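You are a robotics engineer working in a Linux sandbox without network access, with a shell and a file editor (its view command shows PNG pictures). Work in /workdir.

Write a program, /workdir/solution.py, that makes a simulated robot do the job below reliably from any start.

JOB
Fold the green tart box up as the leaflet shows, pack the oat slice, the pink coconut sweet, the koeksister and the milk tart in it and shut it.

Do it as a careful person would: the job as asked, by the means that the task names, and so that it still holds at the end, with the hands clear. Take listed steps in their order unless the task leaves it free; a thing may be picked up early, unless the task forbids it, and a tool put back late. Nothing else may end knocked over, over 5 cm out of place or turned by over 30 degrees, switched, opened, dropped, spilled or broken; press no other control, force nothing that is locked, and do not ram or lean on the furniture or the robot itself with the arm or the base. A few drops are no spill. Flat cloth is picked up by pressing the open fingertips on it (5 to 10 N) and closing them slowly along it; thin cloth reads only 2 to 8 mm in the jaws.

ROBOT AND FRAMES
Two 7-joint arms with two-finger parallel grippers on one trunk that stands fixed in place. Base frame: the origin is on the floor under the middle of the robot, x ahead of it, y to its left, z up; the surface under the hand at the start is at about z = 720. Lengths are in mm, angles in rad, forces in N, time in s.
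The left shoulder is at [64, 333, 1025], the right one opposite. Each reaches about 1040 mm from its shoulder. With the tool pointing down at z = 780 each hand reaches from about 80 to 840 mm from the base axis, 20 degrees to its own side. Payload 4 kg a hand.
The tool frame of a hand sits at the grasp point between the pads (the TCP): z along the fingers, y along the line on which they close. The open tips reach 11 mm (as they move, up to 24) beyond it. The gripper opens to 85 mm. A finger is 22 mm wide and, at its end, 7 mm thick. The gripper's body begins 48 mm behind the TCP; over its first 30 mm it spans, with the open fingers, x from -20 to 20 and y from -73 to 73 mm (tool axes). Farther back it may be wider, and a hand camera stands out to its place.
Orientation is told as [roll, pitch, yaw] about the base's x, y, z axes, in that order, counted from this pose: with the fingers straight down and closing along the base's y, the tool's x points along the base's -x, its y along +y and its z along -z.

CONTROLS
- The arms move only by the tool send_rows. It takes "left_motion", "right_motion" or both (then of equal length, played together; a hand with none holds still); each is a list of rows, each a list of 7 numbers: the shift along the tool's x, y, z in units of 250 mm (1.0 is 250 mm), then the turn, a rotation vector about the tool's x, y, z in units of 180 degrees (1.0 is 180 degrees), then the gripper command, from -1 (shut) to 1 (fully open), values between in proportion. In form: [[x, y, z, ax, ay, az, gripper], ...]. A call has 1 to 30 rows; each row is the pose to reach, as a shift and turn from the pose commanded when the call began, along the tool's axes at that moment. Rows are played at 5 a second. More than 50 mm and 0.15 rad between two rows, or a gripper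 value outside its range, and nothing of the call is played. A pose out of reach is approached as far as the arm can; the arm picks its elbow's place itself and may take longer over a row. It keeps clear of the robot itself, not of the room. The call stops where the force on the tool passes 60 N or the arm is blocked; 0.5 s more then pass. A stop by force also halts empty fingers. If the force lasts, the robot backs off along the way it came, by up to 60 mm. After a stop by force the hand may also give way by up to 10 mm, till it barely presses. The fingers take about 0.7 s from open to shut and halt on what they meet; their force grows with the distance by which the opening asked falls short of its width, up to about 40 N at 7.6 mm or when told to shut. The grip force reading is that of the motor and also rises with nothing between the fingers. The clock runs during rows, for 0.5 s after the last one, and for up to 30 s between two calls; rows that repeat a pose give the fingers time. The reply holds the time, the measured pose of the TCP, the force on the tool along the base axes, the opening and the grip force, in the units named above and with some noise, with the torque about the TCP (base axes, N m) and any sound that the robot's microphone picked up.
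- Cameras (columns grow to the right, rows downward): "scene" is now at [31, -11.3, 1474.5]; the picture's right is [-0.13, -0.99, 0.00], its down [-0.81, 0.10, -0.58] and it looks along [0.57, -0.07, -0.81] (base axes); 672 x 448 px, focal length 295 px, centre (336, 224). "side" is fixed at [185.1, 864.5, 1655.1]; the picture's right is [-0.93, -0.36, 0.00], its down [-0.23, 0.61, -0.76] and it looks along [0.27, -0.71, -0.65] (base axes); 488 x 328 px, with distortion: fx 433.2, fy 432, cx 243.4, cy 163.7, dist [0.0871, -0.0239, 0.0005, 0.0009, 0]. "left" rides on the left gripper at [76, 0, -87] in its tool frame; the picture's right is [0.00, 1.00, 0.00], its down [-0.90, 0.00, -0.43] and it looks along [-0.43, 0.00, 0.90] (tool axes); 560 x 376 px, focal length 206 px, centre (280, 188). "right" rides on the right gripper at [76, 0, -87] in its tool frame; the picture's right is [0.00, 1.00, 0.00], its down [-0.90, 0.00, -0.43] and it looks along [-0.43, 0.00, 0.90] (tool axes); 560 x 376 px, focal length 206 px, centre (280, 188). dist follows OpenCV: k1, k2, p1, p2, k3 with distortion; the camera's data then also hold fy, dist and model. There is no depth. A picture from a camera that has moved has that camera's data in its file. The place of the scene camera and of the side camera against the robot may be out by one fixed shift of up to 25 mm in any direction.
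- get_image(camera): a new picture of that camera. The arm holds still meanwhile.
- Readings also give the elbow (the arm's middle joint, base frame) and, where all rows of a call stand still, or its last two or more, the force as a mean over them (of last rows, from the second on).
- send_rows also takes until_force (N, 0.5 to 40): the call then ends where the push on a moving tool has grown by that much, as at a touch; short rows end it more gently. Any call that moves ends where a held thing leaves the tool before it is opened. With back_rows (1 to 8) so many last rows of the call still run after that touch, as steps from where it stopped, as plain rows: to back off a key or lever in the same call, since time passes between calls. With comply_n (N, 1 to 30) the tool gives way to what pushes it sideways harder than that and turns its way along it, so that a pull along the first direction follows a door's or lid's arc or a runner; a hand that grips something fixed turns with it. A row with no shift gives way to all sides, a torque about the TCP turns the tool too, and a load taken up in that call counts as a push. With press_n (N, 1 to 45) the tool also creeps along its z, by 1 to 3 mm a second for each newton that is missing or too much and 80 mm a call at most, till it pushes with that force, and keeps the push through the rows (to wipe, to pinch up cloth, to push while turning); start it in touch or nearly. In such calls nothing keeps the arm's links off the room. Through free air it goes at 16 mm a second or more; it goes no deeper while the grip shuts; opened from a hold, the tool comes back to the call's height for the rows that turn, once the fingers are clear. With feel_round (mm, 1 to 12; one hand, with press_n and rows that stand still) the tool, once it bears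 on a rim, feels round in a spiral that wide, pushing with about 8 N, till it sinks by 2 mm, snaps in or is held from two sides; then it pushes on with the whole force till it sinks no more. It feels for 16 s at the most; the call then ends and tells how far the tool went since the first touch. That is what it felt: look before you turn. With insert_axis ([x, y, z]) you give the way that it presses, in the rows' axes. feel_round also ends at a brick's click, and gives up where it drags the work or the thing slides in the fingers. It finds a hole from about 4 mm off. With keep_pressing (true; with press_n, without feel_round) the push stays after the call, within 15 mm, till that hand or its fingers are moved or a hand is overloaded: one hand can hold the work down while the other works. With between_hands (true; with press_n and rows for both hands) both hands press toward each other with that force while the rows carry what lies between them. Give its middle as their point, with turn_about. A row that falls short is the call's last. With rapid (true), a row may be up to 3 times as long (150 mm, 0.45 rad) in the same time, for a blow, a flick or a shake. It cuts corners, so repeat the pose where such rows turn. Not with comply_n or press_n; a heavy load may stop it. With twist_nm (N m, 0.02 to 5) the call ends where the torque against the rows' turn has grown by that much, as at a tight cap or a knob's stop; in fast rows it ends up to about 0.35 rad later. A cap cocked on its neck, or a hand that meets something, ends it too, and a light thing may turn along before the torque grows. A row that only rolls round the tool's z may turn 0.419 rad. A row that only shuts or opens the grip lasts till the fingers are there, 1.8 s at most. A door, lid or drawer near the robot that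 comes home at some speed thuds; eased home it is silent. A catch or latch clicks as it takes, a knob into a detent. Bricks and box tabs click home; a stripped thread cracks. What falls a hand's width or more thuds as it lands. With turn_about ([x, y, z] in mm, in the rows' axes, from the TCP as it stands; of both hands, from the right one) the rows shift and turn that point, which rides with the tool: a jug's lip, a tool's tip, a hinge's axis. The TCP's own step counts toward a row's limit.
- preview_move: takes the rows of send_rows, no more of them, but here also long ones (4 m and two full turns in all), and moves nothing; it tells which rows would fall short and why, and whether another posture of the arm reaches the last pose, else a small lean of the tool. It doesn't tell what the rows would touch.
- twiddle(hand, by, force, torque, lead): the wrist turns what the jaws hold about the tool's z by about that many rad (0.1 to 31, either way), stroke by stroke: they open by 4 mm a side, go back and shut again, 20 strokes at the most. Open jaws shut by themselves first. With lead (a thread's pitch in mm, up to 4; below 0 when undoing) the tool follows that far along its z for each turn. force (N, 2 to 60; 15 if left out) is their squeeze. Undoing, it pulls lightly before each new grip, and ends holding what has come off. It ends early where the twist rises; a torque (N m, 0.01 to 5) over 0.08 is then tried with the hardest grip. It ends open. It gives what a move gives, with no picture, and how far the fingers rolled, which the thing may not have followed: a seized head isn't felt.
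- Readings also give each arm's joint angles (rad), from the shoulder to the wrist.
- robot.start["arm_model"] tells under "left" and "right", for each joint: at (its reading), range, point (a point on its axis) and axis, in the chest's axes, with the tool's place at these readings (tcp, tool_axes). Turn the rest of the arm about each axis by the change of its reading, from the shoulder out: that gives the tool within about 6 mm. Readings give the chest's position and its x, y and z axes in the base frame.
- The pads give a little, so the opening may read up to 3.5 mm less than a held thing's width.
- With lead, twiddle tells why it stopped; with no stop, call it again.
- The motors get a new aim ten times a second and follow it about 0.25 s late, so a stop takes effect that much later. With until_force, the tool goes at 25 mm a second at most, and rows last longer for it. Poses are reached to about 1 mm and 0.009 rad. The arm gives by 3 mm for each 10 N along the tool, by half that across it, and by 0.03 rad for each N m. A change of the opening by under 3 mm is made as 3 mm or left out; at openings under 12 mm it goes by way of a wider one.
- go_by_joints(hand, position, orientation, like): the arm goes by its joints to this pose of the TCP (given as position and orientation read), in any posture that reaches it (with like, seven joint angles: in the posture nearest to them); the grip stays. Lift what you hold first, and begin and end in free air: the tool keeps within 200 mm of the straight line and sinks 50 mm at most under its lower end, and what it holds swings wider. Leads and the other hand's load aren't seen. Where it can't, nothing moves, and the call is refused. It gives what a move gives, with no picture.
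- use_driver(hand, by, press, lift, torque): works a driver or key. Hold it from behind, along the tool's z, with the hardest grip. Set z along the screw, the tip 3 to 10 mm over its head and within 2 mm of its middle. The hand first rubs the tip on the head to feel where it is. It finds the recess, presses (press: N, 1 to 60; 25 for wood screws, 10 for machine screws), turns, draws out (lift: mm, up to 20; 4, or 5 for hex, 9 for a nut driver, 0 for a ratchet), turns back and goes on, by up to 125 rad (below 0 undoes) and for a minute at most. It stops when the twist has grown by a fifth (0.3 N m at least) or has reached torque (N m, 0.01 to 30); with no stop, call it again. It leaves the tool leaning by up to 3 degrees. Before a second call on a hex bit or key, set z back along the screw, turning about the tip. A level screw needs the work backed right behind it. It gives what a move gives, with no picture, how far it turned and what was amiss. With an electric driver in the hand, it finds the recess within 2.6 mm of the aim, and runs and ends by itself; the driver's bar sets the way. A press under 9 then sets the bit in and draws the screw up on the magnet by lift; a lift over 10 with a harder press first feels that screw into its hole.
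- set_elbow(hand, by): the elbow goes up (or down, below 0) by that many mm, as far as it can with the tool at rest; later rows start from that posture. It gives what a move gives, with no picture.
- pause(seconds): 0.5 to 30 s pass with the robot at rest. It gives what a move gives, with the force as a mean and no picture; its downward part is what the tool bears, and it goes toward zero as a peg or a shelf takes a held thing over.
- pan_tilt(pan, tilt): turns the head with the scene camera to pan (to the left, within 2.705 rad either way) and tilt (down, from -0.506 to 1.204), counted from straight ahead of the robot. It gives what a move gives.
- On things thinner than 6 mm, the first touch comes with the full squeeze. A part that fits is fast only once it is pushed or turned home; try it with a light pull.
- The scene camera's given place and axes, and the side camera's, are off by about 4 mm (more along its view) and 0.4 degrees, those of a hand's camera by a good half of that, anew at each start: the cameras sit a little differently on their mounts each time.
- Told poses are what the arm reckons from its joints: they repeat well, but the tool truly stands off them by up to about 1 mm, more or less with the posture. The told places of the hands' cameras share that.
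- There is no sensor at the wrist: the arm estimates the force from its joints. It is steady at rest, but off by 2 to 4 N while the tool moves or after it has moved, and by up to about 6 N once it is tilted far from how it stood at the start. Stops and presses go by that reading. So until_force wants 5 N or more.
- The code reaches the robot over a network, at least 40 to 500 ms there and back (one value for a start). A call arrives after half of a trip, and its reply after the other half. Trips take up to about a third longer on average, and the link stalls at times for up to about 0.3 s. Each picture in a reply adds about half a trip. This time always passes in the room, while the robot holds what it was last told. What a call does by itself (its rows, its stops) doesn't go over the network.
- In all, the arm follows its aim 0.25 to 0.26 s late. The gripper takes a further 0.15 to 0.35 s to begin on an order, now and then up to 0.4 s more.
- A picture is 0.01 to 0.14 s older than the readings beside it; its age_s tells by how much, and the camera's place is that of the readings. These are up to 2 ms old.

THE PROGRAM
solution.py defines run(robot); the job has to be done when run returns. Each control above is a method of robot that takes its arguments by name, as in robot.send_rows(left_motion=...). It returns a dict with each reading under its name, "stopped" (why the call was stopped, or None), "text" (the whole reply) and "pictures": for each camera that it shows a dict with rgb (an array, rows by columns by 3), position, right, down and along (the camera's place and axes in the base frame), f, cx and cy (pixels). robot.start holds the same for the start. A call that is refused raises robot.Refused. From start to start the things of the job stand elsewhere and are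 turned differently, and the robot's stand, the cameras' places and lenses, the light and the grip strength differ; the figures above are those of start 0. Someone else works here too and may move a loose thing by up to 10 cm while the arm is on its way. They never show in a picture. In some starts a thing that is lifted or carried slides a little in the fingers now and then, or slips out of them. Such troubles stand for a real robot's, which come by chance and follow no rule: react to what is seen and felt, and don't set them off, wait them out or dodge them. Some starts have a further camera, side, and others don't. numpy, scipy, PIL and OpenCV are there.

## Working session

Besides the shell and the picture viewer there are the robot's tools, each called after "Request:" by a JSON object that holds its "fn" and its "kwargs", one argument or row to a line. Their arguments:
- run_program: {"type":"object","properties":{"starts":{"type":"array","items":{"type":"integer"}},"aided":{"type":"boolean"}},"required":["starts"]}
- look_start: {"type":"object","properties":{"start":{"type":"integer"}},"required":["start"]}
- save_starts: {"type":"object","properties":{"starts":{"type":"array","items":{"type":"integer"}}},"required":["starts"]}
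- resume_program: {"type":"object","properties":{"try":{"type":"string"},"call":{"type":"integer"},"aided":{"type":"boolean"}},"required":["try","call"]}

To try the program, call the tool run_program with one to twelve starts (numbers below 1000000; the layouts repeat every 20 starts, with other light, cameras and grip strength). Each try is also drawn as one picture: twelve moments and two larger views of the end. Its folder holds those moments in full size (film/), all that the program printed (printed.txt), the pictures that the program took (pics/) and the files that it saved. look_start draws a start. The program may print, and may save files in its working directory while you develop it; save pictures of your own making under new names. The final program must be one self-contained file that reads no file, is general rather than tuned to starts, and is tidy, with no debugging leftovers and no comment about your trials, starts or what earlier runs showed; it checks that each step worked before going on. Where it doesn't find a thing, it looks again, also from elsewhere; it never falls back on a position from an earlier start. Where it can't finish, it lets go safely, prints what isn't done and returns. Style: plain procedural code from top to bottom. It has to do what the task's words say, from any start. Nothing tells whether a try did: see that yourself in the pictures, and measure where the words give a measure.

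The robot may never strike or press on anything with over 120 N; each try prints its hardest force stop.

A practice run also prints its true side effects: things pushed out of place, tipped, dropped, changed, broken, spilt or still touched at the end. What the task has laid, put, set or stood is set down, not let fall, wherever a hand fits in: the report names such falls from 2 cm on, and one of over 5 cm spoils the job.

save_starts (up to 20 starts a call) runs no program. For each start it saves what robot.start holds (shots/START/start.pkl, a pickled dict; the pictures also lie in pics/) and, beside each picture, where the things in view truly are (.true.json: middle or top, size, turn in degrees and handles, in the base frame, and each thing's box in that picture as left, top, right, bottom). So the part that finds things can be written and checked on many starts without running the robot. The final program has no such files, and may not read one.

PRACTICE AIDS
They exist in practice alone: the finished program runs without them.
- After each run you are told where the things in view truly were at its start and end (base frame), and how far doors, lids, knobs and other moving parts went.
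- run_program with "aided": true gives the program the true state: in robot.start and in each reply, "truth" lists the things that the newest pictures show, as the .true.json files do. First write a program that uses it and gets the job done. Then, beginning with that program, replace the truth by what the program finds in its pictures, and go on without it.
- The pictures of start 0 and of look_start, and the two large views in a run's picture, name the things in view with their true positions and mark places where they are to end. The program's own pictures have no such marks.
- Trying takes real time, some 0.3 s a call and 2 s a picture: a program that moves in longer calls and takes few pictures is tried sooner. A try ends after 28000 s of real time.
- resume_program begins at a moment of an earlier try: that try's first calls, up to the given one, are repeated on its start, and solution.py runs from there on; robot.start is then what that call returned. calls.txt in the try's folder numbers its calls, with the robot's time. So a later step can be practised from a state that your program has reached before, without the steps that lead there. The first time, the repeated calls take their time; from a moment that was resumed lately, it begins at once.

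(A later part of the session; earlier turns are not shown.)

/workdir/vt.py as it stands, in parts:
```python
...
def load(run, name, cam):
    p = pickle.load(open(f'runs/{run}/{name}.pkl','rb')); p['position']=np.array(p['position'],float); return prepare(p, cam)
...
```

Request:
{"fn": "run_program", "kwargs": {
  "starts": [2,3,4,7],
  "aided": true
}}

```text
start 2: the program ran to its end; ended at 869 s after 352 calls; force stops 0; side effects: none; picture: runs/062_start2/film.png
truly, at the start (base frame, mm): green tart box middle [600.0, -29.0, 721.0], turned 0.0 degrees; oat slice middle [566.0, -355.0, 739.0], turned -98.0 degrees; green tart box inside top [600.0, -27.0, 723.0], turned 0.0 degrees; pink coconut sweet middle [501.0, -351.0, 740.0], turned -86.0 degrees; koeksister middle [630.0, -359.0, 740.0], turned -89.0 degrees; milk tart middle [700.0, -363.0, 740.0], turned -93.0 degrees; green tart box left side middle [483.0, -29.0, 721.0], turned to 0.0 degrees (shut 90.0, open 0.0); green tart box left back ear middle [483.0, 93.0, 721.0], turned to 0.0 degrees (shut 90.0, open 0.0); cake board middle [602.0, -358.0, 725.0], turned -93.0 degrees; green tart box left front ear middle [483.0, -151.0, 721.0], turned to -0.0 degrees (shut 90.0, open 0.0); green tart box left lid wing middle [493.0, 214.0, 721.0], turned to 0.0 degrees (shut 90.0, open 0.0); green tart box back wall middle [600.0, 94.0, 721.0], turned to -0.0 degrees (shut 90.0, open 0.0); green tart box front wall middle [600.0, -151.0, 721.0], turned to -0.0 degrees (shut 90.0, open 0.0); green tart box inner wall middle [600.0, -208.0, 721.0], turned to 0.0 degrees (shut 90.0, open 0.0); green tart box wall top middle [600.0, -180.0, 721.0], turned to -0.0 degrees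 (shut 90.0, open 0.0); right curtain middle [257.0, -535.0, 1430.0], slid to 480.9 (shut 0.0, open 566.0)
truly, at the end (base frame, mm): green tart box middle [602.0, -30.0, 721.0], turned 0.0 degrees; oat slice middle [630.0, -71.0, 732.0], turned -91.0 degrees; green tart box inside top [602.0, -29.0, 723.0], turned 0.0 degrees; pink coconut sweet middle [522.0, -352.0, 747.0], turned -107.0 degrees; koeksister middle [640.0, -360.0, 740.0], turned -89.0 degrees; milk tart middle [710.0, -364.0, 740.0], turned -93.0 degrees; green tart box left back ear middle [540.0, 65.0, 747.0], turned to 87.4 degrees (shut 90.0, open 0.0); green tart box left side middle [511.0, -29.0, 747.0], turned to 90.8 degrees (shut 90.0, open 0.0); green tart box back wall middle [603.0, 86.0, 738.0], turned to 41.4 degrees (shut 90.0, open 0.0); green tart box lid flap middle [604.0, 194.0, 926.0], turned to 65.9 degrees (shut 90.0, open 0.0); green tart box right back ear middle [666.0, 64.0, 747.0], turned to 87.1 degrees (shut 90.0, open 0.0); green tart box left lid wing middle [517.0, 141.0, 846.0], turned to 91.5 degrees (shut 90.0, open 0.0); green tart box lid middle [603.0, 155.0, 832.0], turned to 15.3 degrees (shut 90.0, open 0.0); green tart box right side middle [694.0, -31.0, 747.0], turned to 89.2 degrees (shut 90.0, open 0.0); green tart box wall top middle [601.0, -124.0, 773.0], turned to 86.6 degrees (shut 90.0, open 0.0); green tart box inner wall middle [601.0, -120.0, 748.0], turned to 92.6 degrees (shut 90.0, open 0.0)
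truly, parts that move: green tart box left side turns from 90 (shut) to 0 (open) degrees: 0 at the start, 0 to 138.2 on the way, 90.8 at the end; green tart box left back ear turns from 90 (shut) to 0 (open) degrees: 0 at the start, -7.5 to 150.6 on the way, 87.4 at the end; green tart box left front ear turns from 90 (shut) to 0 (open) degrees: -0 at the start, -7.5 to 149.9 on the way, 89.6 at the end; green tart box left lid wing turns from 90 (shut) to 0 (open) degrees: 0 at the start, -0.1 to 154.1 on the way, 91.5 at the end; green tart box back wall turns from 90 (shut) to 0 (open) degrees: -0 at the start, -0.1 to 90.5 on the way, 41.4 at the end; green tart box front wall turns from 90 (shut) to 0 (open) degrees: -0 at the start, -0 to 90.6 on the way, 89.5 at the end; green tart box inner wall turns from 90 (shut) to 0 (open) degrees: 0 at the start, 0 to 128.2 on the way, 92.6 at the end; green tart box wall top turns from 90 (shut) to 0 (open) degrees: -0 at the start, -0 to 90.8 on the way, 86.6 at the end
TROUBLE the pink coconut sweet could not be put in its place

start 3: the program ran to its end; ended at 806 s after 334 calls; force stops 0; side effects: milk tart broken; picture: runs/062_start3/film.png
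truly, at the start (base frame, mm): green tart box middle [600.0, -29.0, 721.0], turned 0.0 degrees; oat slice middle [565.0, -355.0, 739.0], turned -98.0 degrees; green tart box inside top [600.0, -27.0, 723.0], turned 0.0 degrees; pink coconut sweet middle [499.0, -352.0, 740.0], turned -86.0 degrees; koeksister middle [629.0, -359.0, 740.0], turned -89.0 degrees; milk tart middle [699.0, -363.0, 740.0], turned -93.0 degrees; green tart box left side middle [483.0, -29.0, 721.0], turned to 0.0 degrees (shut 90.0, open 0.0); green tart box left back ear middle [483.0, 93.0, 721.0], turned to 0.0 degrees (shut 90.0, open 0.0); green tart box left front ear middle [483.0, -151.0, 721.0], turned to -0.0 degrees (shut 90.0, open 0.0); green tart box left lid wing middle [493.0, 214.0, 721.0], turned to 0.0 degrees (shut 90.0, open 0.0); green tart box back wall middle [600.0, 94.0, 721.0], turned to -0.0 degrees (shut 90.0, open 0.0); cake board middle [601.0, -357.0, 725.0], turned -93.0 degrees; green tart box front wall middle [600.0, -151.0, 721.0], turned to -0.0 degrees (shut 90.0, open 0.0); green tart box wall top middle [600.0, -180.0, 721.0], turned to -0.0 degrees (shut 90.0, open 0.0); green tart box lid middle [600.0, 211.0, 721.0], turned to 0.0 degrees (shut 90.0, open 0.0); right curtain middle [257.0, -535.0, 1430.0], slid to 480.9 (shut 0.0, open 566.0)
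truly, at the end (base frame, mm): green tart box middle [595.0, -60.0, 721.0], turned -3.0 degrees; oat slice middle [625.0, -95.0, 732.0], turned -93.0 degrees; green tart box inside top [595.0, -59.0, 723.0], turned -3.0 degrees; pink coconut sweet middle [565.0, -4.0, 733.0], turned -93.0 degrees; koeksister middle [558.0, -125.0, 761.0], turned -104.0 degrees; milk tart middle [706.0, -365.0, 736.0], turned -92.0 degrees; green tart box wall top middle [589.0, -154.0, 773.0], turned to 88.3 degrees (shut 90.0, open 0.0); green tart box left front ear middle [527.0, -150.0, 746.0], turned to 89.6 degrees (shut 90.0, open 0.0); green tart box inner wall middle [589.0, -150.0, 748.0], turned to 90.9 degrees (shut 90.0, open 0.0); green tart box front wall middle [589.0, -157.0, 747.0], turned to 89.4 degrees (shut 90.0, open 0.0); green tart box left side middle [504.0, -55.0, 747.0], turned to 91.2 degrees (shut 90.0, open 0.0); green tart box lid flap middle [609.0, 177.0, 917.0], turned to 66.1 degrees (shut 90.0, open 0.0); green tart box right front ear middle [651.0, -157.0, 747.0], turned to 89.6 degrees (shut 90.0, open 0.0); green tart box right side middle [686.0, -66.0, 747.0], turned to 89.4 degrees (shut 90.0, open 0.0); green tart box left back ear middle [538.0, 38.0, 746.0], turned to 87.7 degrees (shut 90.0, open 0.0); green tart box right back ear middle [663.0, 30.0, 747.0], turned to 87.1 degrees (shut 90.0, open 0.0)
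truly, parts that move: green tart box left side turns from 90 (shut) to 0 (open) degrees: 0 at the start, 0 to 138.8 on the way, 91.2 at the end; green tart box left back ear turns from 90 (shut) to 0 (open) degrees: 0 at the start, -8.8 to 150.2 on the way, 87.7 at the end; green tart box left front ear turns from 90 (shut) to 0 (open) degrees: -0 at the start, -8.8 to 149.9 on the way, 89.6 at the end; green tart box left lid wing turns from 90 (shut) to 0 (open) degrees: 0 at the start, 0 to 153.6 on the way, 91.1 at the end; green tart box back wall turns from 90 (shut) to 0 (open) degrees: -0 at the start, -0.3 to 90.5 on the way, 39.5 at the end; green tart box front wall turns from 90 (shut) to 0 (open) degrees: -0 at the start, -0 to 90.6 on the way, 89.4 at the end; green tart box wall top turns from 90 (shut) to 0 (open) degrees: -0 at the start, -0 to 92.8 on the way, 88.3 at the end; green tart box lid turns from 90 (shut) to 0 (open) degrees: 0 at the start, 0 to 36.9 on the way, 12.9 at the end
TROUBLE the koeksister could not be put in its place

start 4: the program ran to its end; ended at 841 s after 342 calls; force stops 0; side effects: none; picture: runs/062_start4/film.png
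truly, at the start (base frame, mm): green tart box middle [600.0, -29.0, 721.0], turned 0.0 degrees; oat slice middle [561.0, -341.0, 739.0], turned -103.0 degrees; green tart box inside top [600.0, -27.0, 723.0], turned 0.0 degrees; pink coconut sweet middle [496.0, -332.0, 740.0], turned -91.0 degrees; koeksister middle [625.0, -349.0, 740.0], turned -94.0 degrees; milk tart middle [694.0, -359.0, 740.0], turned -98.0 degrees; green tart box left side middle [483.0, -29.0, 721.0], turned to 0.0 degrees (shut 90.0, open 0.0); green tart box left back ear middle [483.0, 93.0, 721.0], turned to 0.0 degrees (shut 90.0, open 0.0); green tart box left front ear middle [483.0, -151.0, 721.0], turned to -0.0 degrees (shut 90.0, open 0.0); green tart box back wall middle [600.0, 94.0, 721.0], turned to -0.0 degrees (shut 90.0, open 0.0); green tart box left lid wing middle [493.0, 214.0, 721.0], turned to 0.0 degrees (shut 90.0, open 0.0); cake board middle [597.0, -346.0, 725.0], turned -98.0 degrees; green tart box front wall middle [600.0, -151.0, 721.0], turned to -0.0 degrees (shut 90.0, open 0.0); green tart box wall top middle [600.0, -180.0, 721.0], turned to -0.0 degrees (shut 90.0, open 0.0); right curtain middle [257.0, -535.0, 1430.0], slid to 480.9 (shut 0.0, open 566.0); green tart box inner wall middle [600.0, -208.0, 721.0], turned to 0.0 degrees (shut 90.0, open 0.0)
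truly, at the end (base frame, mm): green tart box middle [596.0, -38.0, 721.0], turned 0.0 degrees; oat slice middle [622.0, -78.0, 732.0], turned -90.0 degrees; green tart box inside top [596.0, -37.0, 723.0], turned 0.0 degrees; pink coconut sweet middle [562.0, 13.0, 733.0], turned -90.0 degrees; koeksister middle [561.0, -61.0, 733.0], turned -90.0 degrees; milk tart middle [615.0, 0.0, 733.0], turned -98.0 degrees; green tart box wall top middle [595.0, -132.0, 773.0], turned to 88.2 degrees (shut 90.0, open 0.0); green tart box front wall middle [595.0, -135.0, 747.0], turned to 89.4 degrees (shut 90.0, open 0.0); green tart box lid flap middle [595.0, -124.0, 753.0], turned to 87.5 degrees (shut 90.0, open 0.0); green tart box inner wall middle [595.0, -128.0, 748.0], turned to 91.0 degrees (shut 90.0, open 0.0); green tart box right front ear middle [657.0, -132.0, 747.0], turned to 89.6 degrees (shut 90.0, open 0.0); green tart box left front ear middle [534.0, -132.0, 746.0], turned to 89.6 degrees (shut 90.0, open 0.0); cake board middle [597.0, -346.0, 725.0], turned -98.0 degrees; green tart box lid middle [596.0, -31.0, 773.0], turned to 92.1 degrees (shut 90.0, open 0.0); green tart box right lid wing middle [682.0, -35.0, 753.0], turned to 91.8 degrees (shut 90.0, open 0.0); green tart box left lid wing middle [509.0, -35.0, 753.0], turned to 91.7 degrees (shut 90.0, open 0.0)
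truly, parts that move: green tart box left side turns from 90 (shut) to 0 (open) degrees: 0 at the start, 0 to 138.8 on the way, 91.2 at the end; green tart box left back ear turns from 90 (shut) to 0 (open) degrees: 0 at the start, -8.7 to 150.7 on the way, 89.5 at the end; green tart box left front ear turns from 90 (shut) to 0 (open) degrees: -0 at the start, -8.8 to 150.8 on the way, 89.6 at the end; green tart box back wall turns from 90 (shut) to 0 (open) degrees: -0 at the start, -0 to 90.5 on the way, 87.5 at the end; green tart box left lid wing turns from 90 (shut) to 0 (open) degrees: 0 at the start, -0.2 to 154.8 on the way, 91.7 at the end; green tart box front wall turns from 90 (shut) to 0 (open) degrees: -0 at the start, -0 to 90.6 on the way, 89.4 at the end; green tart box wall top turns from 90 (shut) to 0 (open) degrees: -0 at the start, -0 to 93.2 on the way, 88.2 at the end; right curtain slides from 0 (shut) to 566 (open) mm: 480.9 at the start, 480.9 to 480.9 on the way, 480.9 at the end
SUM done 86 93

start 7: the program ran to its end; ended at 838 s after 342 calls; force stops 0; side effects: none; picture: runs/062_start7/film.png
truly, at the start (base frame, mm): green tart box middle [600.0, -29.0, 721.0], turned 0.0 degrees; oat slice middle [568.0, -354.0, 739.0], turned -92.0 degrees; green tart box inside top [600.0, -27.0, 723.0], turned 0.0 degrees; pink coconut sweet middle [502.0, -357.0, 740.0], turned -80.0 degrees; koeksister middle [632.0, -351.0, 740.0], turned -83.0 degrees; milk tart middle [702.0, -347.0, 740.0], turned -87.0 degrees; green tart box left side middle [483.0, -29.0, 721.0], turned to 0.0 degrees (shut 90.0, open 0.0); green tart box left back ear middle [483.0, 93.0, 721.0], turned to 0.0 degrees (shut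 90.0, open 0.0); cake board middle [604.0, -352.0, 725.0], turned -87.0 degrees; green tart box left front ear middle [483.0, -151.0, 721.0], turned to -0.0 degrees (shut 90.0, open 0.0); green tart box left lid wing middle [493.0, 214.0, 721.0], turned to 0.0 degrees (shut 90.0, open 0.0); green tart box back wall middle [600.0, 93.0, 721.0], turned to -0.0 degrees (shut 90.0, open 0.0); green tart box front wall middle [600.0, -151.0, 721.0], turned to -0.0 degrees (shut 90.0, open 0.0); green tart box wall top middle [600.0, -180.0, 721.0], turned to -0.0 degrees (shut 90.0, open 0.0); green tart box lid middle [600.0, 210.0, 721.0], turned to 0.0 degrees (shut 90.0, open 0.0); green tart box inner wall middle [600.0, -208.0, 721.0], turned to 0.0 degrees (shut 90.0, open 0.0)
truly, at the end (base frame, mm): green tart box middle [598.0, -40.0, 721.0], turned 0.0 degrees; oat slice middle [626.0, -81.0, 732.0], turned -89.0 degrees; green tart box inside top [598.0, -38.0, 723.0], turned 0.0 degrees; pink coconut sweet middle [564.0, 10.0, 733.0], turned -89.0 degrees; koeksister middle [566.0, -65.0, 733.0], turned -89.0 degrees; milk tart middle [619.0, 0.0, 733.0], turned -86.0 degrees; green tart box wall top middle [598.0, -134.0, 773.0], turned to 87.8 degrees (shut 90.0, open 0.0); green tart box front wall middle [599.0, -137.0, 747.0], turned to 89.4 degrees (shut 90.0, open 0.0); green tart box lid flap middle [598.0, -125.0, 753.0], turned to 87.5 degrees (shut 90.0, open 0.0); green tart box inner wall middle [598.0, -130.0, 748.0], turned to 91.4 degrees (shut 90.0, open 0.0); green tart box right front ear middle [661.0, -133.0, 747.0], turned to 89.6 degrees (shut 90.0, open 0.0); green tart box left front ear middle [537.0, -134.0, 746.0], turned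 to 89.6 degrees (shut 90.0, open 0.0); cake board middle [604.0, -352.0, 725.0], turned -87.0 degrees; green tart box lid middle [598.0, -33.0, 773.0], turned to 92.1 degrees (shut 90.0, open 0.0); green tart box right lid wing middle [684.0, -36.0, 753.0], turned to 91.8 degrees (shut 90.0, open 0.0); green tart box left lid wing middle [512.0, -37.0, 753.0], turned to 91.5 degrees (shut 90.0, open 0.0)
truly, parts that move: green tart box left side turns from 90 (shut) to 0 (open) degrees: 0 at the start, 0 to 139.1 on the way, 91.1 at the end; green tart box left back ear turns from 90 (shut) to 0 (open) degrees: 0 at the start, -9.2 to 149.9 on the way, 89.5 at the end; green tart box left front ear turns from 90 (shut) to 0 (open) degrees: -0 at the start, -9.3 to 150.8 on the way, 89.6 at the end; green tart box left lid wing turns from 90 (shut) to 0 (open) degrees: 0 at the start, 0 to 154.5 on the way, 91.5 at the end; green tart box back wall turns from 90 (shut) to 0 (open) degrees: -0 at the start, -0.3 to 90.5 on the way, 87.5 at the end; green tart box front wall turns from 90 (shut) to 0 (open) degrees: -0 at the start, -0 to 90.7 on the way, 89.4 at the end; green tart box wall top turns from 90 (shut) to 0 (open) degrees: -0 at the start, -0 to 93.2 on the way, 87.8 at the end; green tart box lid turns from 90 (shut) to 0 (open) degrees: 0 at the start, 0 to 92.1 on the way, 92.1 at the end
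SUM done 87 90
```

```bash
cd /workdir
for s in 2 3; do echo "=== $s"; sed -n '/== lid/,$p' runs/062_start$s/log.txt | cut -c1-150 | sed 's/ bw=.*//; s/ l=.*//'; done
```

```text
=== 2
== lid #241 t672
#243 far oat  0.99 [ 566.2 -356.2  730. ] 81 [566.0, -355.0, 739.0]
#246 near oat  0.95 [ 567.5 -349.5  720. ] 81 [566.0, -355.0, 739.0]
#248 near oat  None [555.0, -383.0, 739.0]
#250 far oat  0.99 [ 553.8 -383.8  730. ] 84 [555.0, -383.0, 739.0]
#253 near oat  0.96 [ 555.5 -377.5  720. ] 84 [555.0, -383.0, 739.0]
#255 near oat  0.85 [ 555.2 -375.8  720. ] 84 [555.0, -383.0, 739.0]
#257 grip | r -44,-346,10 F-2,2,12 w42.0
#260 held oat  0.82 [631.2 -72.8 782. ] 89 [631.0, -74.0, 794.0]
#264 placed oat  0.94 [630.7 -72.3 723. ] 88 [630.0, -71.0, 732.0]
#266 far pink 0.72 [ 512.2 -349.2  730. ] 73 [513.0, -351.0, 747.0]
#269 near pink 0.69 [ 513. -335.  720.] 73 [513.0, -351.0, 747.0]
#271 near pink 0.60 [ 523.8 -337.2  720. ] 68 [513.0, -351.0, 747.0]
  ! #273 stopped in row 3 (right hand): the held thing left the tool
#274 grip | r -77,-307,10 F-4,1,14 w31.1
#277 held pink None [514.0, -351.0, 747.0]
#278 placed pink None [514.0, -351.0, 747.0]
#280 far pink 0.70 [ 513.2 -350.2  730. ] 71 [514.0, -351.0, 747.0]
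#283 near pink 0.67 [ 523.5 -338.   720. ] 73 [514.0, -351.0, 747.0]
#285 near pink 0.61 [ 513.2 -334.8  720. ] 75 [514.0, -351.0, 747.0]
  ! #287 stopped in row 3 (right hand): the held thing left the tool
  ! #288 stopped in row 8 (right hand): the held thing left the tool
  ! #289 stopped in row 5 (right hand): the held thing left the tool
#290 grip | r -85,-305,10 F-3,1,13 w30.8
#293 held pink None [514.0, -351.0, 747.0]
#294 placed pink None [514.0, -351.0, 747.0]
#296 far pink 0.69 [ 514.2 -350.2  730. ] 75 [514.0, -351.0, 747.0]
#299 near pink 0.59 [ 522. -342.  730.] 76 [514.0, -351.0, 747.0]
#301 near pink 0.69 [ 512.2 -339.2  730. ] 78 [514.0, -351.0, 747.0]
#303 grip | r -88,-310,13 F-1,1,-1 w31.1
#306 held pink None [514.0, -351.0, 747.0]
#307 placed pink None [514.0, -351.0, 747.0]
#309 far pink 0.69 [ 514.2 -350.2  730. ] 75 [514.0, -351.0, 747.0]
#312 near pink 0.65 [ 522.  -337.5  720. ] 77 [514.0, -351.0, 747.0]
#314 near pink 0.61 [ 513.2 -334.8  720. ] 78 [514.0, -351.0, 747.0]
  ! #316 stopped in row 10 (right hand): the held thing left the tool
  ! #317 stopped in row 8 (right hand): the held thing left the tool
#318 grip | r -84,-306,10 F1,0,10 w34.3
#321 held pink None [513.0, -351.0, 747.0]
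#322 placed pink None [513.0, -351.0, 747.0]
#324 far pink 0.68 [ 512.8 -349.8  730. ] 78 [513.0, -351.0, 747.0]
#327 near pink 0.62 [ 512. -335.  720.] 80 [513.0, -351.0, 747.0]
#329 near pink 0.63 [ 521.8 -336.8  720. ] 73 [513.0, -351.0, 747.0]
  ! #331 stopped in row 3 (right hand): the held thing left the tool
  ! #332 stopped in row 11 (right hand): the held thing left the tool
#333 grip | r -78,-307,11 F-2,2,14 w27.3
#336 held pink None [519.0, -352.0, 747.0]
#337 placed pink None [519.0, -352.0, 747.0]
#339 far pink 0.67 [ 519.2 -350.8  730. ] 77 [519.0, -352.0, 747.0]
#342 near pink 0.64 [ 519.  -335.5  720. ] 77 [519.0, -352.0, 747.0]
#344 near pink 0.63 [ 529.2 -337.2  720. ] 73 [519.0, -352.0, 747.0]
  ! #346 stopped in row 5 (right hand): the held thing left the tool
#347 grip | r -69,-308,10 F-2,0,13 w28.7
#350 held pink None [522.0, -352.0, 747.0]
#351 placed pink None [522.0, -352.0, 747.0]
TROUBLE the pink coconut sweet could not be put in its place
#351 at trouble | r -33,51,66 F-0,2,1 w31.5
=== 3
== lid #240 t653
#242 far oat  1.00 [ 564.2 -355.2  730. ] 82 [565.0, -355.0, 739.0]
#245 near oat  0.95 [ 565. -355.  730.] 83 [565.0, -355.0, 739.0]
#247 near oat  0.95 [ 564.2 -355.2  730. ] 81 [565.0, -355.0, 739.0]
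#249 grip | r -40,-321,14 F0,1,1 w42.0
#252 held oat  0.72 [630.5 -78.4 782. ] 93 [632.0, -73.0, 785.0]
#256 placed oat  0.95 [634.5 -68.9 723. ] 90 [635.0, -68.0, 732.0]
#258 far pink 1.00 [ 498.8 -351.2  730. ] 93 [499.0, -352.0, 740.0]
#261 near pink 1.00 [ 499. -351.  730.] 94 [499.0, -352.0, 740.0]
#263 near pink 1.00 [ 498.2 -350.8  730. ] 94 [499.0, -352.0, 740.0]
#265 grip | r -105,-317,14 F1,1,1 w34.0
#268 held pink 0.75 [572.2  13.2 782. ] 88 [571.0, 16.0, 787.0]
#272 placed pink 0.96 [571.2  20.2 723. ] 90 [571.0, 20.0, 733.0]
#274 far koek 0.92 [ 628.8 -358.8  730. ] 91 [629.0, -359.0, 740.0]
#277 near koek 0.91 [ 628.5 -358.5  730. ] 91 [629.0, -359.0, 740.0]
#279 near koek 0.88 [ 628.2 -357.2  730. ] 91 [629.0, -359.0, 740.0]
#281 grip | r 25,-323,14 F1,1,2 w26.8
  ! #283 stopped in row 18 (right hand): the held thing left the tool
#285 held koek None [579.0, -103.0, 761.0]
#286 placed koek None [579.0, -103.0, 761.0]
#288 far koek None [579.0, -103.0, 761.0]
#290 far koek None [579.0, -103.0, 761.0]
#292 far koek None [579.0, -103.0, 761.0]
#294 far koek 0.56 [564.2 -81.2 730. ] 170 [579.0, -103.0, 761.0]
#297 near koek 0.62 [ 562.5 -107.5  723. ] 54 [579.0, -103.0, 761.0]
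#299 near koek None [558.0, -125.0, 761.0]
#301 far koek None [558.0, -125.0, 761.0]
#303 far koek 0.54 [ 546.1 -137.3  730. ] 56 [558.0, -125.0, 761.0]
#306 near koek None [558.0, -125.0, 761.0]
#308 far koek None [558.0, -125.0, 761.0]
#310 far koek 0.55 [ 546.1 -137.8  730. ] 56 [558.0, -125.0, 761.0]
#313 near koek None [558.0, -125.0, 761.0]
#315 far koek 0.52 [ 703.2 -334.8  730. ] 51 [558.0, -125.0, 761.0]
#318 near koek 0.56 [ 725.5 -337.   720. ] 82 [558.0, -125.0, 761.0]
#320 near koek 0.51 [ 728.2 -338.8  720. ] 87 [558.0, -125.0, 761.0]
#322 grip | r 126,-303,18 F-3,2,19 w27.6
#325 held koek None [558.0, -125.0, 761.0]
#326 placed koek None [558.0, -125.0, 761.0]
#328 far koek None [558.0, -125.0, 761.0]
#330 far koek 0.54 [ 546.6 -137.3  730. ] 57 [558.0, -125.0, 761.0]
#333 near koek None [558.0, -125.0, 761.0]
TROUBLE the koeksister could not be put in its place
#333 at trouble | r -57,-103,80 F2,0,1 w43.2 lf=66 ls=91 rs=89
```

```bash
cd /workdir; cat > pm.py <<'E'
import sys,pickle,glob,cv2,numpy as np
# usage: pm.py cols scale run:call[:cam] ...
cols=int(sys.argv[1]); sc=float(sys.argv[2]); ims=[]
for a in sys.argv[3:]:
    r,n,*c=a.split(':'); f=sorted(glob.glob(f'runs/{r}*/p{int(n):03d}_*.pkl'))[-1]
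    im=pickle.load(open(f,'rb'))['rgb'][:,:,::-1].copy()
    if c: x0,y0,x1,y1=map(int,c[0].split(',')); im=im[y0:y1,x0:x1]
    im=cv2.resize(im,None,fx=sc,fy=sc,interpolation=cv2.INTER_CUBIC if sc>1 else cv2.INTER_AREA)
    cv2.putText(im,f'{r[-7:]} {n}',(4,14),0,0.5,(0,255,255),1); ims.append(im)
H=max(i.shape[0] for i in ims);W=max(i.shape[1] for i in ims)
out=np.zeros((H*((len(ims)+cols-1)//cols),W*cols,3),np.uint8)
for k,im in enumerate(ims): out[k//cols*H:k//cols*H+im.shape[0],k%cols*W:k%cols*W+im.shape[1]]=im
cv2.imwrite('v/m.png',out)
E
python3 pm.py 3 0.9 062_start2:246 062_start2:255 062_start2:266 062_start3:252 062_start3:285 062_start3:290
python3 - <<'E'
import pickle,glob
for r,ns in (('062_start2',(246,248,255,260,266)),('062_start3',(252,268,285))):
    for n in ns:
        p=pickle.load(open(glob.glob(f'/workdir/runs/{r}/p{n}_*')[0],'rb'))
        print(r,n,[(o['name'][:4],o['centre'],o.get('yaw'),o.get('tilt')) for o in p['truth'] if o['name'][:4] in ('oat ','pink','koek','cake')])
print([o for o in p['truth'] if o['name'][:4] in ('koek','pink','oat ','milk')])
E
sed -n 278,286p runs/062_start3/calls.txt | cut -c1-220
```

```text
062_start2 246 [('oat ', [566.0, -355.0, 739.0], -98.0, 0), ('pink', [501.0, -351.0, 740.0], -86.0, 0), ('koek', [630.0, -359.0, 740.0], -89.0, 0), ('cake', [602.0, -358.0, 725.0], -93.0, 0)]
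062_start2 248 [('oat ', [555.0, -383.0, 739.0], -96.0, 0), ('pink', [501.0, -351.0, 740.0], -86.0, 0), ('koek', [630.0, -359.0, 740.0], -89.0, 0), ('cake', [602.0, -358.0, 725.0], -93.0, 0)]
062_start2 255 [('oat ', [555.0, -383.0, 739.0], -96.0, 0), ('pink', [501.0, -351.0, 740.0], -86.0, 0), ('koek', [630.0, -359.0, 740.0], -89.0, 0), ('cake', [602.0, -358.0, 725.0], -93.0, 0)]
062_start2 260 [('oat ', [631.0, -74.0, 794.0], -90.0, 0), ('pink', [513.0, -351.0, 747.0], -106.0, 90), ('koek', [630.0, -359.0, 740.0], -89.0, 0)]
062_start2 266 [('oat ', [630.0, -71.0, 732.0], -91.0, 0), ('pink', [513.0, -351.0, 747.0], -106.0, 90), ('koek', [630.0, -359.0, 740.0], -89.0, 0), ('cake', [602.0, -358.0, 725.0], -93.0, 0)]
062_start3 252 [('oat ', [632.0, -73.0, 785.0], -90.0, 0), ('pink', [499.0, -352.0, 740.0], -86.0, 0), ('koek', [629.0, -359.0, 740.0], -89.0, 0)]
062_start3 268 [('oat ', [635.0, -68.0, 732.0], -90.0, 0), ('pink', [571.0, 16.0, 787.0], -90.0, 0), ('koek', [629.0, -359.0, 740.0], -89.0, 0)]
062_start3 285 [('oat ', [635.0, -68.0, 732.0], -90.0, 0), ('pink', [571.0, 20.0, 733.0], -90.0, 0), ('koek', [579.0, -103.0, 761.0], -89.0, 54)]
[{'name': 'oat slice', 'centre': [635.0, -68.0, 732.0], 'size': [60.0, 42.0, 18.0], 'yaw': -90.0, 'tilt': 0, 'foot_top_z': [723.0, 741.0]}, {'name': 'pink coconut sweet', 'centre': [571.0, 20.0, 733.0], 'size': [50.0, 34.0, 20.0], 'yaw': -90.0, 'tilt': 0, 'foot_top_z': [723.0, 742.0]}, {'name': 'koeksister', 'centre': [579.0, -103.0, 761.0], 'size': [86.0, 29.0, 20.0], 'yaw': -89.0, 'tilt': 54, 'foot_top_z': [721.0, 802.0]}, {'name': 'milk tart', 'centre': [699.0, -363.0, 740.0], 'size': [57.0, 57.0, 20.0], 'yaw': -93.0, 'tilt': 0, 'foot_top_z': [730.0, 750.0]}]
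278 714.2 s send_rows
279 714.4 s get_image
280 715.8 s send_rows
281 720.8 s send_rows
282 722.0 s send_rows
283 726.3 s send_rows
284 727.1 s send_rows
285 727.3 s get_image
286 727.5 s get_image
```

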